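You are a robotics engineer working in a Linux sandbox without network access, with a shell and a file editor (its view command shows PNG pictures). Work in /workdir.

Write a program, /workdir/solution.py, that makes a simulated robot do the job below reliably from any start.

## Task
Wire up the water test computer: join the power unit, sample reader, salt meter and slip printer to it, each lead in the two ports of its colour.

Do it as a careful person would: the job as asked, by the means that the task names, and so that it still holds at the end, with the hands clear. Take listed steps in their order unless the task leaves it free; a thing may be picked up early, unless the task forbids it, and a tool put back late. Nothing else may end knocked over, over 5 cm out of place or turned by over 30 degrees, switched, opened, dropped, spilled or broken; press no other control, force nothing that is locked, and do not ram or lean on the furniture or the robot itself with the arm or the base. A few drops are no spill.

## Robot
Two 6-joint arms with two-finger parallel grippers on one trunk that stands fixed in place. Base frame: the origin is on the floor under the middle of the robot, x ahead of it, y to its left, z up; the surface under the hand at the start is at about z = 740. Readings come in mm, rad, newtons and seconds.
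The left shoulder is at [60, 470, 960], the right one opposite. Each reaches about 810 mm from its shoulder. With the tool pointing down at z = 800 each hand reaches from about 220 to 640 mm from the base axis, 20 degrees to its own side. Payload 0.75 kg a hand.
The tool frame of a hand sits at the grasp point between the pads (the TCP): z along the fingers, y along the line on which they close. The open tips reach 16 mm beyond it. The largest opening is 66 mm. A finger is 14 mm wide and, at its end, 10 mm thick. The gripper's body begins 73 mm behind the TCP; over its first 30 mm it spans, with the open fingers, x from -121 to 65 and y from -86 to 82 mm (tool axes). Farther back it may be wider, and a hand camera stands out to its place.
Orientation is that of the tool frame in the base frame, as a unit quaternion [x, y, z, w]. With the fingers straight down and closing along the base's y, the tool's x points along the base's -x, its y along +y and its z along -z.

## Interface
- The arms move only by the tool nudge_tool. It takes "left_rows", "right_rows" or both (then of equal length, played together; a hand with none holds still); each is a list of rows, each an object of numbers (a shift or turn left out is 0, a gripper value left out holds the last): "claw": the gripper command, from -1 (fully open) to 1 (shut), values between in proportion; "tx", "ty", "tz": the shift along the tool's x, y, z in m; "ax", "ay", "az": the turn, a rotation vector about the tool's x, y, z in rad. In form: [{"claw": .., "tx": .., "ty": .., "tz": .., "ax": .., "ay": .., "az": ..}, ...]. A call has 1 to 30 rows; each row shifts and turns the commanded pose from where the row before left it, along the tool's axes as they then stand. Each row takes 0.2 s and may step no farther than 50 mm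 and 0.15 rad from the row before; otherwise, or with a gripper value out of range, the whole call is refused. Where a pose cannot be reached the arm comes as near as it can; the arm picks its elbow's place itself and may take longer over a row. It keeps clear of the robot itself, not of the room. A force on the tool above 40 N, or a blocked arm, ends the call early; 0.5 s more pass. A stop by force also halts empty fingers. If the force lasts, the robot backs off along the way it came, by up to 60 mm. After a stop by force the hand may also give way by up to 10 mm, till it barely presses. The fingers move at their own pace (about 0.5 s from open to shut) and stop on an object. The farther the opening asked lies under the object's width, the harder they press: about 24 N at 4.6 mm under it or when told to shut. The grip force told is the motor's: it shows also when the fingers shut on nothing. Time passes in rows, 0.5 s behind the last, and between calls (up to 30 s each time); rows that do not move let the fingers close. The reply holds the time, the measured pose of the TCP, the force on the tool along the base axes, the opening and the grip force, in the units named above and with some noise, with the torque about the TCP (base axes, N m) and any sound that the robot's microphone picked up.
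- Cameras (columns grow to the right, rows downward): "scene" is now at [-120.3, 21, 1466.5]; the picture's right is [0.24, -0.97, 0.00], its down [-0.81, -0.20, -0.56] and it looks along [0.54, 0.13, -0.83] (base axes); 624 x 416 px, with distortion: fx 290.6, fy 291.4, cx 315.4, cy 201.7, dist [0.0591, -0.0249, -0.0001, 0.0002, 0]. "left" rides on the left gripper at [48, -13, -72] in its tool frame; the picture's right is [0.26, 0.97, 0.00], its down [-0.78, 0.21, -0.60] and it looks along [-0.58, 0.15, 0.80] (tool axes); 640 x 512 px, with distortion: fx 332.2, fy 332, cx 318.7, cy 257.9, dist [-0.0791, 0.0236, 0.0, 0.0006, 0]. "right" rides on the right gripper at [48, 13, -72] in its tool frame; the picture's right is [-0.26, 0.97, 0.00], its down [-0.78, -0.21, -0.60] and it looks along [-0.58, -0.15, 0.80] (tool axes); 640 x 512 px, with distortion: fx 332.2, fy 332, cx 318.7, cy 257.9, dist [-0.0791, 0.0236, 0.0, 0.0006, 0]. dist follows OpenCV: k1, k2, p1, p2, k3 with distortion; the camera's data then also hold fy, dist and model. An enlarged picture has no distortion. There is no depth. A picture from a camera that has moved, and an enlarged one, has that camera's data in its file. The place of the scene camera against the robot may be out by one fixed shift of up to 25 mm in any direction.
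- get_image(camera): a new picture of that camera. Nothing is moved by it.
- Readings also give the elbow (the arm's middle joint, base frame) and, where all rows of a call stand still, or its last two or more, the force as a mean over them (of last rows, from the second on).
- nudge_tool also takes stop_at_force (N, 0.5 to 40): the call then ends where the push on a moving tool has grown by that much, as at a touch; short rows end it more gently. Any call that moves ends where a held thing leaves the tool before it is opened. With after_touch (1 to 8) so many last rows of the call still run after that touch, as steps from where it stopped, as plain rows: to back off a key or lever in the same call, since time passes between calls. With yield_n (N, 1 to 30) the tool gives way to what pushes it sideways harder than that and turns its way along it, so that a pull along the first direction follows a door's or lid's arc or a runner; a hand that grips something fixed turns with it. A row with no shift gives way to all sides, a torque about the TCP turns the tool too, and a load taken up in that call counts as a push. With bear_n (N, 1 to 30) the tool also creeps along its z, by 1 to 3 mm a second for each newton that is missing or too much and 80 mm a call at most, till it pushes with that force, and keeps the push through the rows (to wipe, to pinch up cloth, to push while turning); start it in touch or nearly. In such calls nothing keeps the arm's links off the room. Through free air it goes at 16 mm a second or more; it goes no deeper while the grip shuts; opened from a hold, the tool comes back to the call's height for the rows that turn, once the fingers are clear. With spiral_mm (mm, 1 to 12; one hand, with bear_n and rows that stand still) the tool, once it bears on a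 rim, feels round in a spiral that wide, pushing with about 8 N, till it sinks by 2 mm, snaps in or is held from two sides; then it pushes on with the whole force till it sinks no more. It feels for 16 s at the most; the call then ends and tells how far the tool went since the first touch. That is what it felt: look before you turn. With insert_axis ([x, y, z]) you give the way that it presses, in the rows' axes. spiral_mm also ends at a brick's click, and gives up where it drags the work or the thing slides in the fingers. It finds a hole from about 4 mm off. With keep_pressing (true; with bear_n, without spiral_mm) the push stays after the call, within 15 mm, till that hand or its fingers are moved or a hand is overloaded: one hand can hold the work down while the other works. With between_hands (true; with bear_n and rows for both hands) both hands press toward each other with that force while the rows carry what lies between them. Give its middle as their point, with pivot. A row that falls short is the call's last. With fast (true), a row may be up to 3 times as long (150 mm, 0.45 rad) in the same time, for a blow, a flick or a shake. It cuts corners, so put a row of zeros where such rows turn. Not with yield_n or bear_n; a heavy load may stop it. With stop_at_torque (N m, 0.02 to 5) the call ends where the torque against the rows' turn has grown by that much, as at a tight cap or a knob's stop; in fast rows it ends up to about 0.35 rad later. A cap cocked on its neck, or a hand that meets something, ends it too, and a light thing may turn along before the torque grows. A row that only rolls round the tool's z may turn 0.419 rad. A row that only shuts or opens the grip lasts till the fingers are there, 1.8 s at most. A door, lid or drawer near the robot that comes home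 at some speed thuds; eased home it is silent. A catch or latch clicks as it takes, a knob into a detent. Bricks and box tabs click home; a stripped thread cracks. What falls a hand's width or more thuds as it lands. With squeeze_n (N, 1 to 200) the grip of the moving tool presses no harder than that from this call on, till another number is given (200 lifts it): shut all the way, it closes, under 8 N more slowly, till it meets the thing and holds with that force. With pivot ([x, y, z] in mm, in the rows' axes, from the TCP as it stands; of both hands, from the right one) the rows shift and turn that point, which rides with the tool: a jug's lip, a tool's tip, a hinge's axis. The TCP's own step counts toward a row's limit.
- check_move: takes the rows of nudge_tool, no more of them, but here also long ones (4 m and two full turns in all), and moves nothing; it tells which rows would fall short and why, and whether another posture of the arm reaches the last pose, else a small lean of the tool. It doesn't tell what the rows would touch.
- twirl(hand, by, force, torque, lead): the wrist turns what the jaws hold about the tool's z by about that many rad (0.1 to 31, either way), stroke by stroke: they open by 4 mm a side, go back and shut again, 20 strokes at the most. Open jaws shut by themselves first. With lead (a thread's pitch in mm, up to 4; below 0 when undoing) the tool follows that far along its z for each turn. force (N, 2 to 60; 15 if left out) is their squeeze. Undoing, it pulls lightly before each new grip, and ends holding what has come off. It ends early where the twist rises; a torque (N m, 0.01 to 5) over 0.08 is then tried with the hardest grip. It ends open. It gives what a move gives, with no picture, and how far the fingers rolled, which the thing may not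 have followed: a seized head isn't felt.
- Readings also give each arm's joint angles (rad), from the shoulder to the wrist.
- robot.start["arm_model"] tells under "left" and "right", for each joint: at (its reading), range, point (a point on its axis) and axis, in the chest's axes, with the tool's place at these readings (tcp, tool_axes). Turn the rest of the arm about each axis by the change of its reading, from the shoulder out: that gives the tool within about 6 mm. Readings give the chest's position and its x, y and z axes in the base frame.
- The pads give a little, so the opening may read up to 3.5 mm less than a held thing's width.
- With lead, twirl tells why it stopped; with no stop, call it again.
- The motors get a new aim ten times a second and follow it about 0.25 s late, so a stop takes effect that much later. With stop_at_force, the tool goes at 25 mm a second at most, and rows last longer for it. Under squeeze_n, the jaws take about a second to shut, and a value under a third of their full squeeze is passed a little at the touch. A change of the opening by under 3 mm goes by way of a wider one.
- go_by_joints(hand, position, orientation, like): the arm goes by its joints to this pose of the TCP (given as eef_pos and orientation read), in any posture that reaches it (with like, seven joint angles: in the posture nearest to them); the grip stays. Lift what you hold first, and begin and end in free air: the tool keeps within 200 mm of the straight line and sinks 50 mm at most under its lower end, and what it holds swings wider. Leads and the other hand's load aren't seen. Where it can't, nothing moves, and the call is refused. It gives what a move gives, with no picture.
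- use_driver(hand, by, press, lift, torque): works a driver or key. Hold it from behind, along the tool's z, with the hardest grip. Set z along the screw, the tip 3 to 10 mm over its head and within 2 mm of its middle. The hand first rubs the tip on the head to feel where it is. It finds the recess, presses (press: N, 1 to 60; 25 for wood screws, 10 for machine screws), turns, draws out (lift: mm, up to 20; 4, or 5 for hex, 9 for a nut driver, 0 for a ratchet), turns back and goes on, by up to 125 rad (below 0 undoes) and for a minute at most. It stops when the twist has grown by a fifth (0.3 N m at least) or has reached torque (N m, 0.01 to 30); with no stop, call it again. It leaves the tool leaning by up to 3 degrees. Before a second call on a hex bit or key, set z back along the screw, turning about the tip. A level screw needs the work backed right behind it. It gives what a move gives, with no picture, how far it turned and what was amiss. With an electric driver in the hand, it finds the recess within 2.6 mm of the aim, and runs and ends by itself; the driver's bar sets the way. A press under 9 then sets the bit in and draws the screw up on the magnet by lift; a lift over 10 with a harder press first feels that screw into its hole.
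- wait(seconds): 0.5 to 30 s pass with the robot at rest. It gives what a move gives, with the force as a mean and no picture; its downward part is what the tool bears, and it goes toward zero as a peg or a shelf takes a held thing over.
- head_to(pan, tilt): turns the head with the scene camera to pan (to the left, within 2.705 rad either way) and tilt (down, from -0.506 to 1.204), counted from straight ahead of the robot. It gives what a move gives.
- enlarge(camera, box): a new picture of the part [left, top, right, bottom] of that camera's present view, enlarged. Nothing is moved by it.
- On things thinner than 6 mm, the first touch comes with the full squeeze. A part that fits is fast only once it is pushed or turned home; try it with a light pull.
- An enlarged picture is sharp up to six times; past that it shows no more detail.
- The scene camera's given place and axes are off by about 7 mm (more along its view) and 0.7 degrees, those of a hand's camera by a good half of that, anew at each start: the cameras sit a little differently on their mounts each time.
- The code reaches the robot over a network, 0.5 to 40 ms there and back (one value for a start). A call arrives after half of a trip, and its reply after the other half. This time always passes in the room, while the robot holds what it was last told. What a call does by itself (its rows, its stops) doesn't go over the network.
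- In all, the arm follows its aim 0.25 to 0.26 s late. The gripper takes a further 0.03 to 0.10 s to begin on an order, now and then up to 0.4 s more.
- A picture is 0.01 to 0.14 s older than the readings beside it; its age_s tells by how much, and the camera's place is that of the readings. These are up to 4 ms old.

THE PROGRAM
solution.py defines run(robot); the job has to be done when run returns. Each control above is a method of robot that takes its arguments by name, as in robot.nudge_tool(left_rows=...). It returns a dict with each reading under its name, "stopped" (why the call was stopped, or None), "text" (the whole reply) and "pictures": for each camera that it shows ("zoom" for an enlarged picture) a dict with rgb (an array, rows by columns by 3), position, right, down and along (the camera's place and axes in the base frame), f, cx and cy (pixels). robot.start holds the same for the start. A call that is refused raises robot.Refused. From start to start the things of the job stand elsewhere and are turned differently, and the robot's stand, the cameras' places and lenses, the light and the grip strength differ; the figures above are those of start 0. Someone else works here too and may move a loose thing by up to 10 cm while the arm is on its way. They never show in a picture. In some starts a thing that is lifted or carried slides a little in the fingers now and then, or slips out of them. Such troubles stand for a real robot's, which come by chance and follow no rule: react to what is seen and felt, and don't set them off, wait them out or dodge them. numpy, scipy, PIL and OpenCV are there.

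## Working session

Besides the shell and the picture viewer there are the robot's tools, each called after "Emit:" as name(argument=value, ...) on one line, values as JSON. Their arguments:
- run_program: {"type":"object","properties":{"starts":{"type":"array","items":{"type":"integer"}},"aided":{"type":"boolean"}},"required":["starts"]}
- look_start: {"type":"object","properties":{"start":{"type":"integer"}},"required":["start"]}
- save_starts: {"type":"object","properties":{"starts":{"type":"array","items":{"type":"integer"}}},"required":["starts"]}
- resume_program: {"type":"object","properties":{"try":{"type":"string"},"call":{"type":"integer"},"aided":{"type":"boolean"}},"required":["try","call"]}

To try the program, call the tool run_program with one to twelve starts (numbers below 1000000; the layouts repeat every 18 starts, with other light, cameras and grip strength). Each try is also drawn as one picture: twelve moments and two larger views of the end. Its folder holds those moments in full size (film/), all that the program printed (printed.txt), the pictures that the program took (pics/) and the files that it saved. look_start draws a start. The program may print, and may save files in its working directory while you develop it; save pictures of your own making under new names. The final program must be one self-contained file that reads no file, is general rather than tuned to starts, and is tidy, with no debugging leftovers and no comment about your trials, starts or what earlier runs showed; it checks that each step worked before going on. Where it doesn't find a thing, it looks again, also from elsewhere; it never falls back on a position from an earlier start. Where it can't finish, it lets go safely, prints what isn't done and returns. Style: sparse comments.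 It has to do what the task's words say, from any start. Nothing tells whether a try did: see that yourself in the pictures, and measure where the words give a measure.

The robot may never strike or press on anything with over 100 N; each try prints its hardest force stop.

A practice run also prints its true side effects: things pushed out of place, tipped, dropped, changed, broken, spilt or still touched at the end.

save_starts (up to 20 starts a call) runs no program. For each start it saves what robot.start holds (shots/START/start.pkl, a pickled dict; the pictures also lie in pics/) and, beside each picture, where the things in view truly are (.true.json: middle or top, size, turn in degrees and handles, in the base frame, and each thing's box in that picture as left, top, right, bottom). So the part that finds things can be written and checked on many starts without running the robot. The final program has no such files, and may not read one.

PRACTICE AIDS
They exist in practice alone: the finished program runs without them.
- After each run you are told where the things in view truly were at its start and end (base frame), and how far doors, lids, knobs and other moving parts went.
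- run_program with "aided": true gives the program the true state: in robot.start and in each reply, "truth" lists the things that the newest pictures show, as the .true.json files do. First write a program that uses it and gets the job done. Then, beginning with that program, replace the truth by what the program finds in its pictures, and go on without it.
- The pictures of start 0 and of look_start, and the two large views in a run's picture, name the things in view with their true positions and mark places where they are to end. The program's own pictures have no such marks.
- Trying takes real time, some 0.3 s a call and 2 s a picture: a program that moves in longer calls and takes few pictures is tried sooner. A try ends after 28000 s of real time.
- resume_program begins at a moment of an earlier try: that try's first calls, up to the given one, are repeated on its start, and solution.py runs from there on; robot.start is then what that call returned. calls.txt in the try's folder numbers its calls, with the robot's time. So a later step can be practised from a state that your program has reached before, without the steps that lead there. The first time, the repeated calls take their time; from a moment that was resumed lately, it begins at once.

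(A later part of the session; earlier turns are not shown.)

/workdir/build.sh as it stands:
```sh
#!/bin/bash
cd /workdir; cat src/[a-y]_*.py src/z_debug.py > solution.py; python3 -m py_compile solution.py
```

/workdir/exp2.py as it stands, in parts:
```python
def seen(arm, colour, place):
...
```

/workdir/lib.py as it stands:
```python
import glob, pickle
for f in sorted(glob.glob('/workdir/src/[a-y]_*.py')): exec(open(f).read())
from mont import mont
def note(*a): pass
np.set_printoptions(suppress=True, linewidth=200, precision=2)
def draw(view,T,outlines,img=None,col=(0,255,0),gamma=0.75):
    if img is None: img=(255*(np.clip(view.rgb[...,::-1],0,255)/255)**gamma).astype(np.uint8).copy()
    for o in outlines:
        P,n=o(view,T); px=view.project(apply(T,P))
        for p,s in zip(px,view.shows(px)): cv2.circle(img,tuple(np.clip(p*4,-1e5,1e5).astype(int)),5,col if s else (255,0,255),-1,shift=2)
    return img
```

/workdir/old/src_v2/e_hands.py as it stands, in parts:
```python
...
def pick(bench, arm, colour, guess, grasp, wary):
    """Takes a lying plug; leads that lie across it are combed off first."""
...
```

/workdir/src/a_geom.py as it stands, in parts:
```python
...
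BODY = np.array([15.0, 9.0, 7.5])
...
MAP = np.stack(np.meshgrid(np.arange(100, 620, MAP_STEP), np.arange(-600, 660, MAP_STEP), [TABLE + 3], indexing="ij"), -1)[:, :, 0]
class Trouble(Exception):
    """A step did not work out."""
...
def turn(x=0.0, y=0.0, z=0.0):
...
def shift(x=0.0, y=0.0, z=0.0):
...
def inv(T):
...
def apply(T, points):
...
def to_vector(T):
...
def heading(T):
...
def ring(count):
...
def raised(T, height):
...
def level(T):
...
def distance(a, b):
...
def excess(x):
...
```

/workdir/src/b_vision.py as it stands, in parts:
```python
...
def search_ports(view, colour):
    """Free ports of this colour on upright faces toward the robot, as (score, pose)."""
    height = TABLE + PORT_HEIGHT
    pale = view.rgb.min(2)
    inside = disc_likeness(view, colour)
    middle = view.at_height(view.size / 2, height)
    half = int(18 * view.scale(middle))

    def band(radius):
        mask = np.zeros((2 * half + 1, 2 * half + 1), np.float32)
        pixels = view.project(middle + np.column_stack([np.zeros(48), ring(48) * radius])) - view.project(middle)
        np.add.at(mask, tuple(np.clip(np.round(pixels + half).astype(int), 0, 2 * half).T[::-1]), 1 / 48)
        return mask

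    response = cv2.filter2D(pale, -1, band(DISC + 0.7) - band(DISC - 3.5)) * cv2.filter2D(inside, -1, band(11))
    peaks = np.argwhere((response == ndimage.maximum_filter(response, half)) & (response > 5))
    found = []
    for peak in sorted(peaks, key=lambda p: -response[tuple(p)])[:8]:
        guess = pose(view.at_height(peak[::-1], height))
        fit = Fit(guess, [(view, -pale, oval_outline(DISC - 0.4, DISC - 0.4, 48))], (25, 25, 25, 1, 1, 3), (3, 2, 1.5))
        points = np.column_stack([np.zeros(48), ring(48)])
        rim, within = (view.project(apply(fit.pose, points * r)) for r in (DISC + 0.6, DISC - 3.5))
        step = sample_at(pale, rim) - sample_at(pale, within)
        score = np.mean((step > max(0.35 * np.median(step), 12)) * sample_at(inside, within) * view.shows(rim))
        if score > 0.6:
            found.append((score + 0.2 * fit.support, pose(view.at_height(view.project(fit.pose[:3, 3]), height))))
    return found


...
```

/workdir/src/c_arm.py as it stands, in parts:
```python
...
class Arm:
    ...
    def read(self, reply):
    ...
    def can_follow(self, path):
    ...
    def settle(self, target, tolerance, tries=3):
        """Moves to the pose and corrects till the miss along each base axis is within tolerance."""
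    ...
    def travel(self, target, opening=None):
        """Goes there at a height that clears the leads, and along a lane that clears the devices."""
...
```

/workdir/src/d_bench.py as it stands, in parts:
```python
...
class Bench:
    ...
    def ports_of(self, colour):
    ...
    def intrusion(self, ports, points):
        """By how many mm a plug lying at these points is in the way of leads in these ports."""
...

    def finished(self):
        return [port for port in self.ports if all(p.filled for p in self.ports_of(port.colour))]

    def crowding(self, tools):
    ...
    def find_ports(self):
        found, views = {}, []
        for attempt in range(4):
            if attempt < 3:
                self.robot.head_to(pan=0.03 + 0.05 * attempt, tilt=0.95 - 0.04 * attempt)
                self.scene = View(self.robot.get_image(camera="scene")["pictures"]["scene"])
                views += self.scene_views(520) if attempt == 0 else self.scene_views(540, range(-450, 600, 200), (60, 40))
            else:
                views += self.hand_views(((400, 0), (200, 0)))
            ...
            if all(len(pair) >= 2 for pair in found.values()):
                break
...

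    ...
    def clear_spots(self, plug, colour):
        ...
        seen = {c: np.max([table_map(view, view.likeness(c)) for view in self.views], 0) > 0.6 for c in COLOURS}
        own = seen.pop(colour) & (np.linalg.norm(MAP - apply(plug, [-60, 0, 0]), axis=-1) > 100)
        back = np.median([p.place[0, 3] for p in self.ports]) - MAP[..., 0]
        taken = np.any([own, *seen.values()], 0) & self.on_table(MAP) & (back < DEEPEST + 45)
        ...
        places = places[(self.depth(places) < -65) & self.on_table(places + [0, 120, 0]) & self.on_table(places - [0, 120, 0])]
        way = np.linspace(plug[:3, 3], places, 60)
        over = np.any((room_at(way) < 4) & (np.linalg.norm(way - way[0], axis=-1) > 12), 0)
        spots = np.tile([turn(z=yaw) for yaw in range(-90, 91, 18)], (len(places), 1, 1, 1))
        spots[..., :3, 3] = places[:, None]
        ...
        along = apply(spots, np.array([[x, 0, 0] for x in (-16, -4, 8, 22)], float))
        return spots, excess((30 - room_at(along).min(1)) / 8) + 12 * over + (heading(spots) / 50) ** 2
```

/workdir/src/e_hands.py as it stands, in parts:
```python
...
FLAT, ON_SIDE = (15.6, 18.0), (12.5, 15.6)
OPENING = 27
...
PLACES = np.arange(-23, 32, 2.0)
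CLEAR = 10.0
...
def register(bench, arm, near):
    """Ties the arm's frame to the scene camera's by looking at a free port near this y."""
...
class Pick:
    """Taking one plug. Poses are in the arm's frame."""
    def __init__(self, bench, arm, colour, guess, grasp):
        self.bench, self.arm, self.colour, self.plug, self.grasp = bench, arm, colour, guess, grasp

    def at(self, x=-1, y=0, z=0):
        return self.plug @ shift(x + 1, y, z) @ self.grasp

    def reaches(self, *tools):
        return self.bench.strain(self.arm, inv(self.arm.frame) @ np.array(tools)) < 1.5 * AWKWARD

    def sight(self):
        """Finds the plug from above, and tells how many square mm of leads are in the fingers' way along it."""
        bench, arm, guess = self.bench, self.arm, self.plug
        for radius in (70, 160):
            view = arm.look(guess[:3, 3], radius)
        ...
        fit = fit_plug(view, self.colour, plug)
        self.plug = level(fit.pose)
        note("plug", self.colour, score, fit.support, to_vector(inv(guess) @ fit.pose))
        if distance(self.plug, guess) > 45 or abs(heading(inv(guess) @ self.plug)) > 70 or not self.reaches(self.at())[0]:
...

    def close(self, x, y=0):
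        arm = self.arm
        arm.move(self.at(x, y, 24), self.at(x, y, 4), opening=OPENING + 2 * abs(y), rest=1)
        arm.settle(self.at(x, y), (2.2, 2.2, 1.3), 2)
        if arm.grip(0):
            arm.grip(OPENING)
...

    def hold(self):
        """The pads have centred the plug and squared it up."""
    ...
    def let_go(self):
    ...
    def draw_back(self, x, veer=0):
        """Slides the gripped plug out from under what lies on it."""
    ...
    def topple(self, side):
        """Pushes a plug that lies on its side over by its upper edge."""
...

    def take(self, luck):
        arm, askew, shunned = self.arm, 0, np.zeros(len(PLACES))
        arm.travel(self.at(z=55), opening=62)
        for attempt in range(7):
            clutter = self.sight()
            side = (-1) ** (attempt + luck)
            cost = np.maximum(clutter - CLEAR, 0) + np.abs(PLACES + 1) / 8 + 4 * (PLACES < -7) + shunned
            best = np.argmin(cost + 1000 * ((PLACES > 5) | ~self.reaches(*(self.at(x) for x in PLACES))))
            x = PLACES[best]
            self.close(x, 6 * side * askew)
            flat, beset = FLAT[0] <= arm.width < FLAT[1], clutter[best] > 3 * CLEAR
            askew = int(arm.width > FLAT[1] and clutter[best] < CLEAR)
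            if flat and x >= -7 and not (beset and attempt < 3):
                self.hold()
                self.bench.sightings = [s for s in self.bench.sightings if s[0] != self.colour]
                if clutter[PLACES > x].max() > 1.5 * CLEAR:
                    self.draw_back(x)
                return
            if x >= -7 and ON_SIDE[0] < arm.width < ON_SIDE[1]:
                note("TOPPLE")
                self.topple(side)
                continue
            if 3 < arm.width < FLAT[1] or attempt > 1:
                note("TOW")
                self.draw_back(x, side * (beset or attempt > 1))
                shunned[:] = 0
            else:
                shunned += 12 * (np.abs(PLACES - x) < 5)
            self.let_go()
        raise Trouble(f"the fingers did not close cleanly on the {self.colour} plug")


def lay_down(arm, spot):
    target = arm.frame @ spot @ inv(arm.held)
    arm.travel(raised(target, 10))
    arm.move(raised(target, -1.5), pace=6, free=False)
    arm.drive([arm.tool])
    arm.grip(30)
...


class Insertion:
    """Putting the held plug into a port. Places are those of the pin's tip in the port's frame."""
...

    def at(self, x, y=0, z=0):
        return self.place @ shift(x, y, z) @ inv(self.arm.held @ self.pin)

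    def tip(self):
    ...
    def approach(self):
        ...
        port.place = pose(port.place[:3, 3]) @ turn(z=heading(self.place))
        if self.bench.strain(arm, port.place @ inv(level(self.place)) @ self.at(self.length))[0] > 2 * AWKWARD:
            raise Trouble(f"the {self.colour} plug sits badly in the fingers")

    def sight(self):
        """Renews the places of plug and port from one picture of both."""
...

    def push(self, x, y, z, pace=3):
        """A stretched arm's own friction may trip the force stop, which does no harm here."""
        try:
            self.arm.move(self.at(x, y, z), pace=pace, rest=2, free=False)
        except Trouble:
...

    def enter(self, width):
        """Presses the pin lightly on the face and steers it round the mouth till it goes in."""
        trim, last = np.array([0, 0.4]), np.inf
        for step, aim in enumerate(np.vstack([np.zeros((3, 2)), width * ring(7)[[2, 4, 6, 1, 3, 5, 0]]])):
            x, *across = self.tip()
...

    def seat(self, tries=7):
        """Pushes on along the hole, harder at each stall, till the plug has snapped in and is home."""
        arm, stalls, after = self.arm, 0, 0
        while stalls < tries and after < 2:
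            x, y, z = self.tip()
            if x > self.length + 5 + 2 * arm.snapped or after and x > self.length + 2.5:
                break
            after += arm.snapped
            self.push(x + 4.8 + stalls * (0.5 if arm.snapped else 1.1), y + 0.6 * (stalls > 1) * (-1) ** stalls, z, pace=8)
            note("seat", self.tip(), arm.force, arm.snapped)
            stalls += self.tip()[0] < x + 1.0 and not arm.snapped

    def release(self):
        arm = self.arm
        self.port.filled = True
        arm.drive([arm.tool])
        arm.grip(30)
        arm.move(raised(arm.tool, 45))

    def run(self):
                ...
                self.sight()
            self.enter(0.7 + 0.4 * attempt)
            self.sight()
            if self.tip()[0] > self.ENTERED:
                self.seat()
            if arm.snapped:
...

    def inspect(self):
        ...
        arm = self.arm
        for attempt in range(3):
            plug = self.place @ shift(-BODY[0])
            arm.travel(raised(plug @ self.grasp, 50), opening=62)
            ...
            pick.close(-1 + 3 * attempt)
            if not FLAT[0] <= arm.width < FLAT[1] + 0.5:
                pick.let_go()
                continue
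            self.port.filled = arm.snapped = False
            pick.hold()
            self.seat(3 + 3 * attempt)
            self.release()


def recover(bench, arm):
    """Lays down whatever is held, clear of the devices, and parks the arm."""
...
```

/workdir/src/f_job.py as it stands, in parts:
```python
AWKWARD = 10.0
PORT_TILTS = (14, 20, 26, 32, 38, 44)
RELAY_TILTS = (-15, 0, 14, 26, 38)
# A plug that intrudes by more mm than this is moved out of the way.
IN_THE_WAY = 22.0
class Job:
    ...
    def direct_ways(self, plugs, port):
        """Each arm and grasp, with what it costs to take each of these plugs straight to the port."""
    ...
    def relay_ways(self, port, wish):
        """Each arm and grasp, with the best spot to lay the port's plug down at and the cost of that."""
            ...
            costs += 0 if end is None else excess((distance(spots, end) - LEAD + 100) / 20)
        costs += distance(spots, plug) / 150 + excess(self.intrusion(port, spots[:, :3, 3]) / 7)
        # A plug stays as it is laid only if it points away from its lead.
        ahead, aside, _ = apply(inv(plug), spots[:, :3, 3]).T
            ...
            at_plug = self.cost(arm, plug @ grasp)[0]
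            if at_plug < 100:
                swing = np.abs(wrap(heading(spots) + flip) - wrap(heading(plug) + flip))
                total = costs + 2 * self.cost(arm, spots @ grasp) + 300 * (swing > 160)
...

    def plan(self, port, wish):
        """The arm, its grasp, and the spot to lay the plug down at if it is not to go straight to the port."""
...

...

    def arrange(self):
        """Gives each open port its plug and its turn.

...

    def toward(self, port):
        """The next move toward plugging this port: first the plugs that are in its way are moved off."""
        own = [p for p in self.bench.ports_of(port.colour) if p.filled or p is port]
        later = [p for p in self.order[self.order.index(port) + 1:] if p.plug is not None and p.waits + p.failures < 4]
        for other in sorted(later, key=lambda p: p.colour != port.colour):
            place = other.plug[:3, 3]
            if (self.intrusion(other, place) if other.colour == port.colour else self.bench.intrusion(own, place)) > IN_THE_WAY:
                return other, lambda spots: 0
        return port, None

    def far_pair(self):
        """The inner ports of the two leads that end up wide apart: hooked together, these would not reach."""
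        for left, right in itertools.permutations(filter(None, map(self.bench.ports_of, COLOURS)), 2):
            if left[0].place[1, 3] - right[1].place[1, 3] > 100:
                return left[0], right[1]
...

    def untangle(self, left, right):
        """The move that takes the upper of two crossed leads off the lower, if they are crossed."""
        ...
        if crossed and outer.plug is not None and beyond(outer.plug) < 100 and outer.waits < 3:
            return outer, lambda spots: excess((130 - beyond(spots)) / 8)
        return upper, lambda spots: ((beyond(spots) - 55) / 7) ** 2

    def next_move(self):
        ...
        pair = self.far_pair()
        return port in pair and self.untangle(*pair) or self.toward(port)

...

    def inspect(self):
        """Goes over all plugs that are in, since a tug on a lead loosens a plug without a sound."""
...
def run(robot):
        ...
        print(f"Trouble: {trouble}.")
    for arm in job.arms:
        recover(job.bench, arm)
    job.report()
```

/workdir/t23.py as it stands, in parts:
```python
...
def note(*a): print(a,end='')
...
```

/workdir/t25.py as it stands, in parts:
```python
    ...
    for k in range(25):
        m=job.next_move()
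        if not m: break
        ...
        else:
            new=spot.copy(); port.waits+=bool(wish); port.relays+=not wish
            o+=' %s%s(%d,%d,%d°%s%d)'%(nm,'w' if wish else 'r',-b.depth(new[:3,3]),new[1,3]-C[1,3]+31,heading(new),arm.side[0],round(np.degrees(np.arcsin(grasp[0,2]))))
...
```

View /workdir/v/m.png

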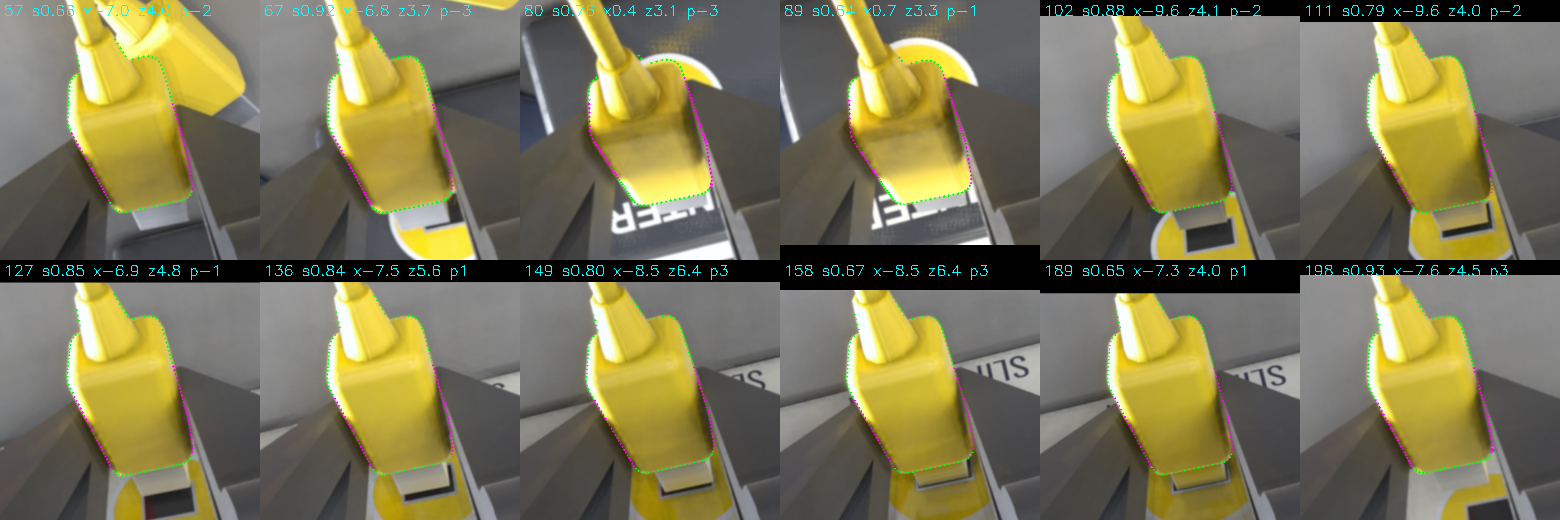

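```bash
cd /workdir && cat > ed.py <<'E'
def sub(path, old, new, n=1):
    s=open(path).read(); assert s.count(old)>=1,(path,old); open(path,'w').write(s.replace(old,new,n))
def between(path, a, b, new):
    s=open(path).read(); i=s.index(a); j=s.index(b,i) if b else len(s); open(path,'w').write(s[:i]+new+s[j:])
G,V,A,B,H,J=('/workdir/src/'+n+'.py' for n in ('a_geom','b_vision','c_arm','d_bench','e_hands','f_job'))
E
python3 - <<'E'
from ed import *
sub(B,'''        own = seen.pop(colour) & (np.linalg.norm(MAP - apply(plug, [-60, 0, 0]), axis=-1) > 100)
''','''        x, y, _ = np.moveaxis(apply(inv(plug), MAP), -1, 0)
        own = seen.pop(colour) & ((np.abs(y) > 40 - 0.25 * x) | (x > 40))
''')
sub(B,'''+ 12 * over + (heading(spots) / 50) ** 2''','''+ 30 * over + (heading(spots) / 35) ** 2''')
sub(B,'''    def finished(self):
        return [port for port in self.ports if all(p.filled for p in self.ports_of(port.colour))]
''','''    def hemming(self, point):
        """By how many mm a plug lying there is within the reach of finished leads."""
        return self.intrusion([port for port in self.ports if all(p.filled for p in self.ports_of(port.colour))], point)
''')
sub(J,'RELAY_TILTS = (-15, 0, 14, 26, 38)','RELAY_TILTS = (-15, 0, 14, 20, 26, 38)')
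sub(J,'''        costs += distance(spots, plug) / 150 + excess(self.intrusion(port, spots[:, :3, 3]) / 7)
''','''        intrusion = self.intrusion(port, spots[:, :3, 3])
        costs += distance(spots, plug) / 150 + np.minimum(excess(intrusion / 7), 6 + np.abs(intrusion) / 6)
''')
sub(J,'''            if at_plug < 100:
''','''            if at_plug < 100 + (0 if wish else 3 * AWKWARD):
''')
between(J,'    def plan(self','    def arrange','''    def plan(self, port, wish=None):
        """How to take the port's plug to the port or, with a wish, to the spot on the table that costs least by it.

        Gives the port, the arm, its grasp, and the spot if the plug is to be laid down; None if no arm reaches.
        """
        plug = port.plug
        ways = [] if wish else [(cost[0], arm, grasp, None) for cost, arm, grasp in self.direct_ways(plug[None], port)
                                if cost[0] < 100 + 3 * AWKWARD]
        if min((way[0] for way in ways), default=np.inf) > 7 or port.failures > 2:
            ways += self.relay_ways(port, wish)
        luck = np.random.default_rng(port.failures)
        ways.sort(key=lambda way: way[0] + luck.uniform(0, 2 * port.failures))
        for cost, arm, grasp, spot in ways[:10]:
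            goal = port.place @ shift(-BODY[0]) if spot is None else spot
            start, end = (arm.frame @ T @ grasp for T in (plug, goal))
            if arm.can_follow([raised(start, 60), start, raised(start, 60), raised(end, 30), end]):
                note("plan", str(port), plug, arm.side, "tilt", np.degrees(np.arcsin(grasp[0, 2])), "cost", cost, "spot", spot, "wish" if wish else "")
                port.relays += spot is not None and not wish
                port.waits += bool(wish)
                return port, arm, grasp, spot
        return None

    def carry(self, port, arm, grasp, spot):
        try:
            if port.failures and spot is None:
                register(self.bench, arm, port.place[1, 3])
            Pick(self.bench, arm, port.colour, arm.frame @ port.plug, grasp).take(port.failures)
            if spot is None:
                Insertion(self.bench, arm, port, grasp).run()
            else:
                lay_down(arm, spot)
        except Trouble:
            port.failures += 1
            raise

''')
between(J,'    def toward(self','    def far_pair','''    def toward(self, port):
        """The next move toward plugging this port: first the plugs that are in its way are moved off."""
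        own = [p for p in self.bench.ports_of(port.colour) if p.filled or p is port]
        later = [p for p in self.order[self.order.index(port) + 1:] if p.plug is not None and p.waits + p.failures < 4]
        for other in sorted(later, key=lambda p: p.colour != port.colour):
            in_way = lambda T: self.intrusion(other, T[:3, 3]) if other.colour == port.colour else self.bench.intrusion(own, T[:3, 3])
            if in_way(other.plug) > IN_THE_WAY:
                move = self.plan(other, lambda spots: 0)
                if move and in_way(move[-1]) < in_way(other.plug) - IN_THE_WAY:
                    return move
                note("not moved", str(other), in_way(other.plug))
        return self.plan(port)

''')
sub(J,'''            return outer, lambda spots: excess((130 - beyond(spots)) / 8)
        return upper, lambda spots: ((beyond(spots) - 55) / 7) ** 2
''','''            return self.plan(outer, lambda spots: excess((130 - beyond(spots)) / 8))
        return self.plan(upper, lambda spots: ((beyond(spots) - 55) / 7) ** 2)
''')
between(J,'''        return port in pair and''','    def inspect','''        move = port in pair and self.untangle(*pair) or self.toward(port)
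        if move is None:
            port.failures += 1
            raise Trouble(f"no arm reaches the {port.colour} plug")
        return move

    def plug_in(self):
        idle = 0
        for _ in range(70):
            try:
                move = self.next_move()
                if move:
                    self.carry(*move)
            except Trouble as trouble:
                print(f"Trouble: {trouble}.")
                self.clear_hands()
                continue
            idle = 0 if move else idle + 1
            if idle > 2 or idle and all(p.filled for p in self.bench.ports):
                return

    def clear_hands(self):
        for arm in self.arms:
            recover(self.bench, arm)

''')
sub(J,'''    for arm in job.arms:
        recover(job.bench, arm)
''','''    job.clear_hands()
''')
# pick
sub(H,'''        self.bench, self.arm, self.colour, self.plug, self.grasp = bench, arm, colour, guess, grasp

    def at(self, x=-1, y=0, z=0):
        return self.plug @ shift(x + 1, y, z) @ self.grasp

    def reaches(self, *tools):
        return self.bench.strain(self.arm, inv(self.arm.frame) @ np.array(tools)) < 1.5 * AWKWARD
''','''        self.bench, self.arm, self.colour, self.plug, self.grasp = bench, arm, colour, guess, grasp
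        self.limit = max(AWKWARD, self.strain(self.at())[0]) + AWKWARD / 2

    def at(self, x=-1, y=0, z=0):
        return self.plug @ shift(x + 1, y, z) @ self.grasp

    def strain(self, *tools):
        return self.bench.strain(self.arm, inv(self.arm.frame) @ np.array(tools))

    def reaches(self, *tools):
        return self.strain(*tools) < self.limit
''')
sub(H,'''        self.plug = level(fit.pose)
        note("plug", self''','''        self.plug = level(fit.pose) if fit.support > 0.4 else plug
        note("plug", self''')
sub(H,'''    def close(self, x, y=0):
        arm = self.arm
        arm.move(self.at(x, y, 24), self.at(x, y, 4), opening=OPENING + 2 * abs(y), rest=1)
        arm.settle(self.at(x, y), (2.2, 2.2, 1.3), 2)
''','''    def close(self, x, y=0, z=0):
        arm = self.arm
        arm.move(self.at(x, y, 24), self.at(x, y, z + 4), opening=OPENING + 2 * abs(y), rest=1)
        arm.settle(self.at(x, y, z), (2.2, 2.2, 1.3), 2)
''')
between(H,'    def take(self','def lay_down','''    def take(self, luck):
        arm, askew, lower, shunned = self.arm, 0, 0, np.zeros(len(PLACES))
        arm.travel(self.at(z=55), opening=62)
        for attempt in range(7):
            clutter = self.sight()
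            # Dragging near a finished lead could pull that lead out.
            hemming = self.bench.hemming(apply(inv(arm.frame), self.plug[:3, 3]))
            side, penned = (-1) ** (attempt + luck), hemming > 40
            cost = np.maximum(clutter - CLEAR, 0) + np.abs(PLACES + 1) / 8 + (4 + 100 * penned) * (PLACES < -7) + shunned
            best = np.argmin(cost + 1000 * ((PLACES > 5) | ~self.reaches(*(self.at(x) for x in PLACES))))
            x = PLACES[best]
            self.close(x, 6 * side * askew, -lower)
            flat, beset = FLAT[0] <= arm.width < FLAT[1], clutter[best] > 3 * CLEAR
            askew = int(arm.width > FLAT[1] and clutter[best] < CLEAR)
            lower = min(lower + 3 * (arm.width < 3), 5)
            if flat and x >= -7 and (penned or not beset or attempt > 2):
                self.hold()
                self.bench.sightings = [s for s in self.bench.sightings if s[0] != self.colour]
                if clutter[PLACES > x].max() > 1.5 * CLEAR and not penned:
                    note("DRAW BACK")
                    self.draw_back(x)
                return
            if x >= -7 and ON_SIDE[0] < arm.width < ON_SIDE[1]:
                note("TOPPLE")
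                self.topple(side)
                continue
            if flat or hemming < 0 and arm.width > 3 and (arm.width < FLAT[1] or attempt > 1):
                note("TOW")
                self.draw_back(x, side * (beset or attempt > 1))
                shunned[:] = 0
            else:
                shunned += 12 * (np.abs(PLACES - x) < 5) * (arm.width > 3)
            self.let_go()
        raise Trouble(f"the fingers did not close cleanly on the {self.colour} plug")


''')
# insertion
sub(H,'''    def at(self, x, y=0, z=0):
        return self.place @ shift(x, y, z) @ inv(self.arm.held @ self.pin)
''','''    def at(self, x, y=0, z=0, pitch=0):
        return self.place @ shift(x, y, z) @ turn(y=pitch) @ inv(self.arm.held @ self.pin)
''')
sub(H,'''        if self.bench.strain(arm, port.place @ inv(level(self.place)) @ self.at(self.length))[0] > 2 * AWKWARD:
''','''        off = to_vector(self.grasp @ arm.held)
        strain = self.bench.strain(arm, port.place @ inv(level(self.place)) @ self.at(self.length))[0]
        if strain > (2 + port.failures) * AWKWARD or max(-off[2] / 7, abs(off[4]) / 0.3) > 1 + port.failures / 4:
''')
sub(H,'''    def push(self, x, y, z, pace=3):''','''    def push(self, x, y, z, pitch=0, pace=3):''')
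sub(H,'''self.arm.move(self.at(x, y, z), pace=pace''','''self.arm.move(self.at(x, y, z, pitch), pace=pace''')
sub(H,'''width * ring(7)[[2, 4, 6, 1, 3, 5, 0]]])):''','''width * ring(7)[[2, 4, 6, 1, 3, 5, 0]] * [1, 1.3]])):''')
between(H,'    def seat(self','    def release','''    def seat(self, tries=7):
        """Pushes on along the hole, harder and rocking at each stall, till the plug has snapped in and is home."""
        arm, stalls, after, line = self.arm, 0, 0, self.tip()[1:]
        while stalls < tries and after < 2:
            x, *across = self.tip()
            if x > self.length + 5 + 2 * arm.snapped or after and x > self.length + 2.5:
                break
            if np.abs(across - line).max() > 4 and not arm.snapped:
                break
            after += arm.snapped
            y, z = across if arm.snapped else (across + line) / 2
            rock = (stalls > 1 and not arm.snapped) * (-1) ** stalls
            self.push(x + 4.8 + stalls * (0.5 if arm.snapped else 1.1), y + 0.6 * rock, z, 1.5 * rock * (stalls > 2), pace=8)
            note("seat", self.tip(), arm.force, arm.snapped)
            stalls += self.tip()[0] < x + 1.0 and not arm.snapped

''')
sub(H,'''        for attempt in range(4):
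            for x in (-22''','''        for attempt in range(3):
            for x in (-22''')
sub(H,'''self.enter(0.7 + 0.4 * attempt)''','''self.enter(0.7 + 0.55 * attempt)''')
sub(H,'''            if self.tip()[0] > self.ENTERED:
                self.seat()''','''            if self.tip()[0] > self.ENTERED and np.abs(self.tip()[1:]).max() < 4:
                self.seat()''')
sub(H,'''            if not FLAT[0] <= arm.width < FLAT[1] + 0.5:
                pick.let_go()
                continue
''','''            if not FLAT[0] <= arm.width < FLAT[1] + 0.5:
                self.port.filled = arm.width > 3 or fit.support > 0.5
                pick.let_go()
                if not self.port.filled:
                    return False
                continue
''')
sub(V,'''(25, 25, 25, 1, 1, 3), (3, 2, 1.5))''','''(25, 25, 25, 1, 1, 7), (3, 2, 1.5))''')
E
python3 - <<'E'
s=open('/workdir/t25.py').read()
a=s.index('        m=job.next_move()'); b=s.index('        i=[P is')
s=s[:a]+'''        w0={p:p.waits for p in b.ports}
        try: m=job.next_move()
        except Trouble as e: o+=' !!'+str(e); break
        if not m: break
        port,arm,grasp,spot=m; wish=port.waits>w0[port]
'''+s[b:]
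s=s.replace("; port.waits+=bool(wish); port.relays+=not wish","")
open('/workdir/t25.py','w').write(s)
E
(python3 t25.py $(seq 0 8) > /tmp/a.txt; cp v/m.png v/m1.png) & sleep 1; sed 's#v/m.png#v/m2.png#' t25.py > t25b.py; python3 t25b.py $(seq 9 17) > /tmp/b.txt; wait; cat /tmp/a.txt /tmp/b.txt; python3 mont.py 1 1 v/m1.png v/m2.png
```

```text
 0 redLw(202,-110,0°r14) redR bluL yelRw(106,-146,0°r14) yelLr(154,34,18°l14) yelL blaR blaL yelR bluRr(118,34,-18°l0) bluR redL
 1 redLw(153,-141,0°r26) redLw(189,-123,0°l14) yelRw(136,-159,0°r14) redR bluRw(192,110,0°l14) bluL blaLw(84,146,18°l14) blaR yelL yelR blaL bluR redL
 2 redLw(173,-213,0°r14) redLw(197,-195,0°r0) redR bluRw(77,39,0°l14) bluL blaLw(173,111,0°l14) blaR yelL blaL yelR bluR redLr(173,-69,0°r0) redL
 3 redLw(210,-157,0°r14) redR bluRw(225,220,0°l14) bluL yelRw(78,-157,0°r14) yelL blaR yelR blaL bluRr(169,94,0°l14) bluR redLr(162,-67,0°r14) redL
 4 redLw(223,-213,0°r20) yelRw(96,-159,0°r14) redR bluRw(238,236,0°l14) bluL yelL blaR blaL yelR bluRr(167,92,0°l14) bluR redLr(192,-105,0°r14) redL
 5 redLw(216,-212,0°r14) redR bluRw(214,237,0°l14) bluL yelL blaR blaL yelR bluRr(179,111,0°l14) bluR redLr(198,-104,0°r14) redL
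 6 redLw(215,-191,0°r14) redR bluRw(203,168,0°l14) bluL yelL blaR blaL yelR bluRr(160,24,0°l14) bluR redLr(195,-101,0°r14) redL
 7 redLw(210,-150,0°r-15) redRr(121,-420,-72°r-15) redR bluRw(66,48,-36°l20) bluL blaR yelLr(78,12,-18°l14) yelL blaL yelRr(126,-150,-18°r0) yelR bluR redLr(162,-42,0°r-15) redL
 8 redR bluRw(71,33,0°l14) bluL yelL blaR blaL yelR bluR redLr(170,-56,0°r14) redL
 9 redLw(211,-189,-18°r14) redR bluRw(208,170,18°l14) bluL yelLw(135,44,0°l14) blaR yelLr(213,-27,0°l14) yelL blaL yelR bluR redL
10 redLw(211,-223,0°r14) redR bluRw(221,245,0°l20) bluL yelL blaR blaL yelR bluRr(154,11,-18°l14) bluR redLr(178,-61,0°r14) redL
11 redLw(238,-221,0°r20) yelRw(118,-167,0°r14) redR bluL yelL blaR blaL yelR bluRr(97,30,-18°l0) bluR redLr(203,-113,0°r14) redL
12 redLw(187,-98,0°r14) yelRw(164,-188,0°r14) redR bluL yelL blaR blaL yelR bluR redL
13 redLw(197,-100,0°r14) redR bluRw(198,223,0°l14) bluL blaLw(66,187,0°l26) blaRw(98,133,0°l14) yelRw(173,-136,-18°r14) yelLr(99,25,0°l14) yelL blaR blaL yelR bluRr(123,7,-18°l0) bluR redLr(185,-64,0°r14) redL
14 redLw(211,-219,18°r14) redR bluRw(198,122,0°l14) bluL blaLw(126,158,0°l14) blaR yelL blaL yelR bluR redLr(211,-165,0°r14) redL
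15 redLw(226,-192,-18°r20) redR bluRw(221,186,0°l14) bluL yelRw(130,-282,-18°r14) yelLw(94,-156,-36°l26) blaRw(134,-30,18°r26) yelL blaLw(86,150,18°l14) blaR blaL yelR bluR redL
16 redLw(238,-236,0°r14) redR bluRw(161,87,0°l14) bluL yelL blaR blaL yelR bluR redLr(180,-92,0°r14) redL
17 redLw(185,-97,0°r14) redR bluRw(199,227,18°l14) bluL yelL blaR blaL yelR bluR redL
```

View /workdir/v/m.png

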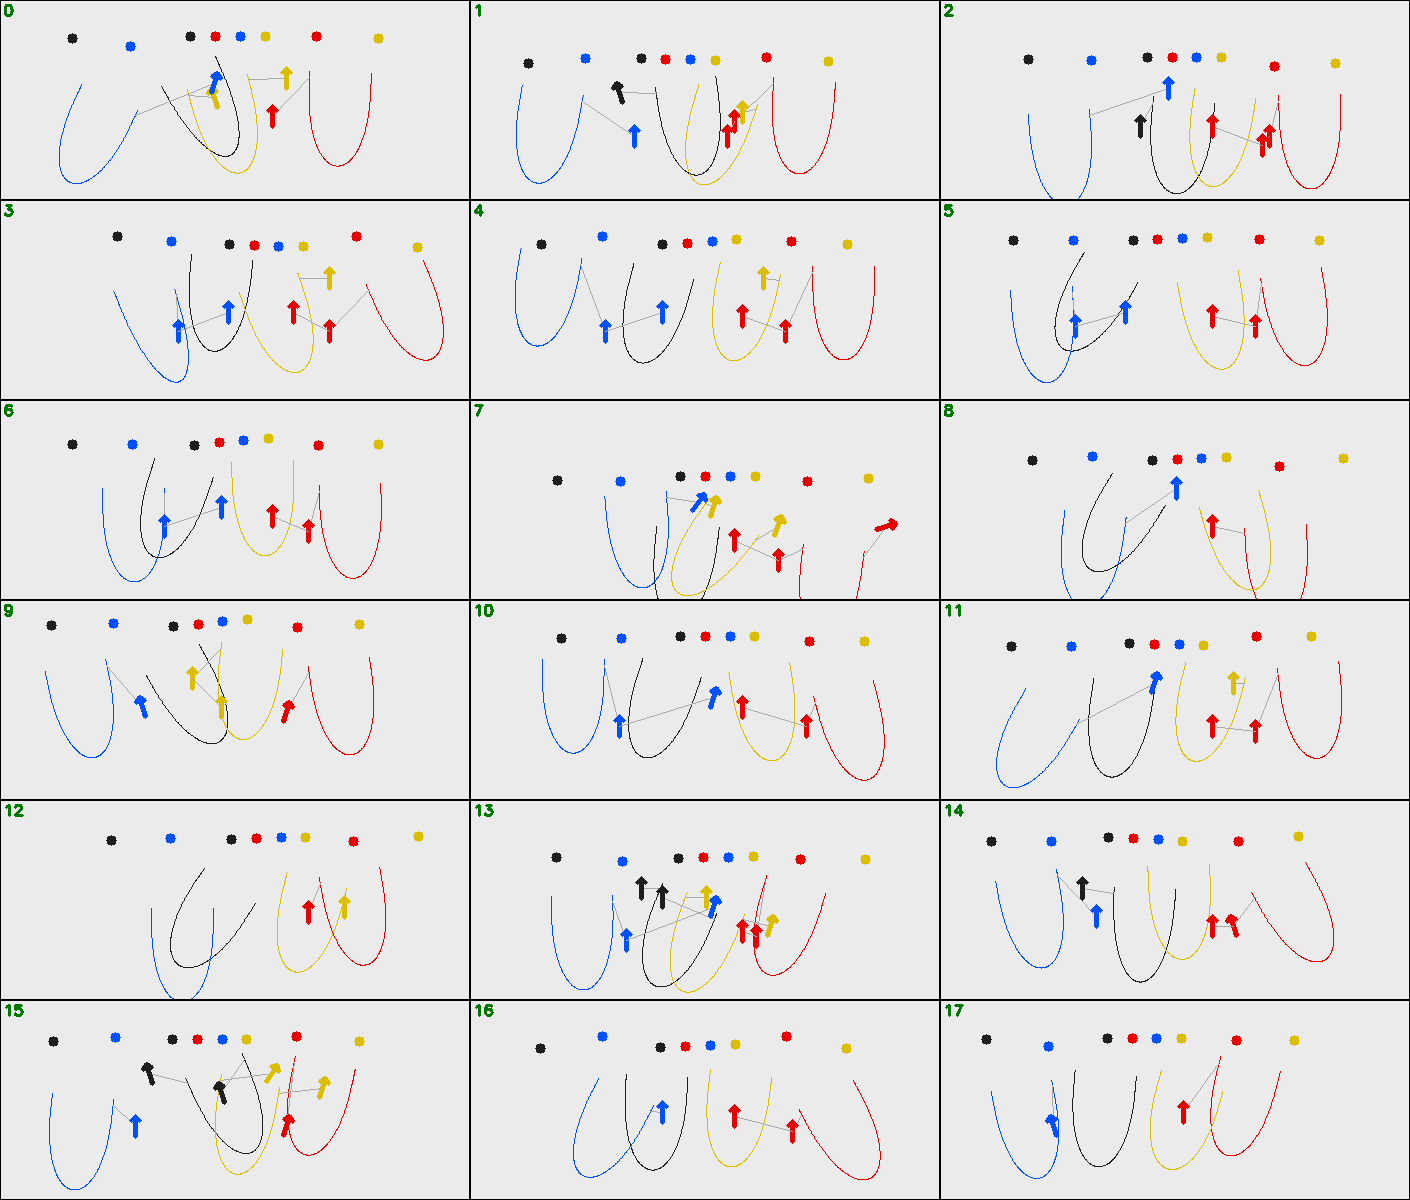

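```bash
cd /workdir && python3 - <<'E'
from ed import *
sub(B,'''        way = np.linspace(plug[:3, 3], places, 60)
        over = np.any((room_at(way) < 4) & (np.linalg.norm(way - way[0], axis=-1) > 12), 0)
''','''        # Other leads that the plug, or its lead behind it, would be swept over.
        ways = np.stack([np.linspace(apply(plug, [-back, 0, 0]), places - [0.3 * back, 0, 0], 60) for back in (0, 50, 100)], 1)
        over = np.any((room_at(ways) < 4) & (np.linalg.norm(ways - ways[0], axis=-1) > 12), 0).sum(0)
''')
sub(B,'+ 30 * over +','+ 14 * over +')
E
(python3 t25.py 1 2 7 8 > /tmp/a.txt) & python3 t25b.py 9 13 15 17 > /tmp/b.txt; wait; cat /tmp/a.txt /tmp/b.txt; ./build.sh
```

```text
 1 redLw(196,-249,0°r20) redLw(220,-213,0°r0) yelRw(136,-159,0°r14) redR bluRw(192,110,0°l14) bluL blaLw(84,146,18°l14) blaR yelL yelR blaL bluR redLr(189,-105,0°r0) redL
 2 redLw(173,-213,0°r14) redLw(197,-195,0°r0) redR bluRw(197,129,0°l14) bluL blaLw(113,147,0°l14) blaR yelL blaL yelR bluRr(137,39,0°l14) bluR redLr(173,-69,0°r0) redL
 7 redLw(210,-150,0°r-15) redRr(121,-420,-72°r-15) redR bluRw(66,66,-18°l20) bluL bluRw(174,120,0°l0) blaR yelLr(66,30,0°l14) yelL blaL yelRr(126,-150,-18°r0) yelR bluRr(138,30,0°l0) bluR redLr(162,-42,0°r-15) redL
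 8 redR bluRw(224,195,0°l0) bluL yelL blaR blaL yelR bluRr(107,33,0°l0) bluR redLr(170,-56,0°r14) redL
 9 redLw(211,-189,-18°r14) redR bluRw(208,170,18°l14) bluL yelLw(135,44,0°l14) blaR yelLr(213,-27,0°l14) yelL blaL yelR bluR redL
13 redLw(197,-100,0°r14) redR bluRw(198,223,0°l14) bluL blaLw(66,187,0°l26) blaRw(98,133,0°l14) yelRw(72,-154,0°r14) yelLr(99,25,0°l14) yelL blaR blaL yelR bluRr(123,7,-18°l0) bluR redLr(185,-64,0°r14) redL
15 redLw(226,-192,-18°r20) redR bluRw(221,186,0°l14) bluL yelRw(70,-192,0°r14) yelRw(70,-192,0°r14) yelRw(70,-192,0°r14) yelLw(82,-156,-18°l38) yelRw(70,-156,0°r14) blaRw(170,-84,18°r26) yelL blaLw(86,150,18°l14) blaR blaL yelR bluR redL
17 redLw(185,-97,0°r14) redR bluRw(199,227,18°l14) bluL yelL blaR blaL yelR bluR redL
```

```bash
cd /workdir && python3 - <<'E'
from ed import *
sub(J,'excess((130 - beyond(spots)) / 8)','excess((130 - beyond(spots)) / 4)')
E
./build.sh
```

```text
(no output)
```

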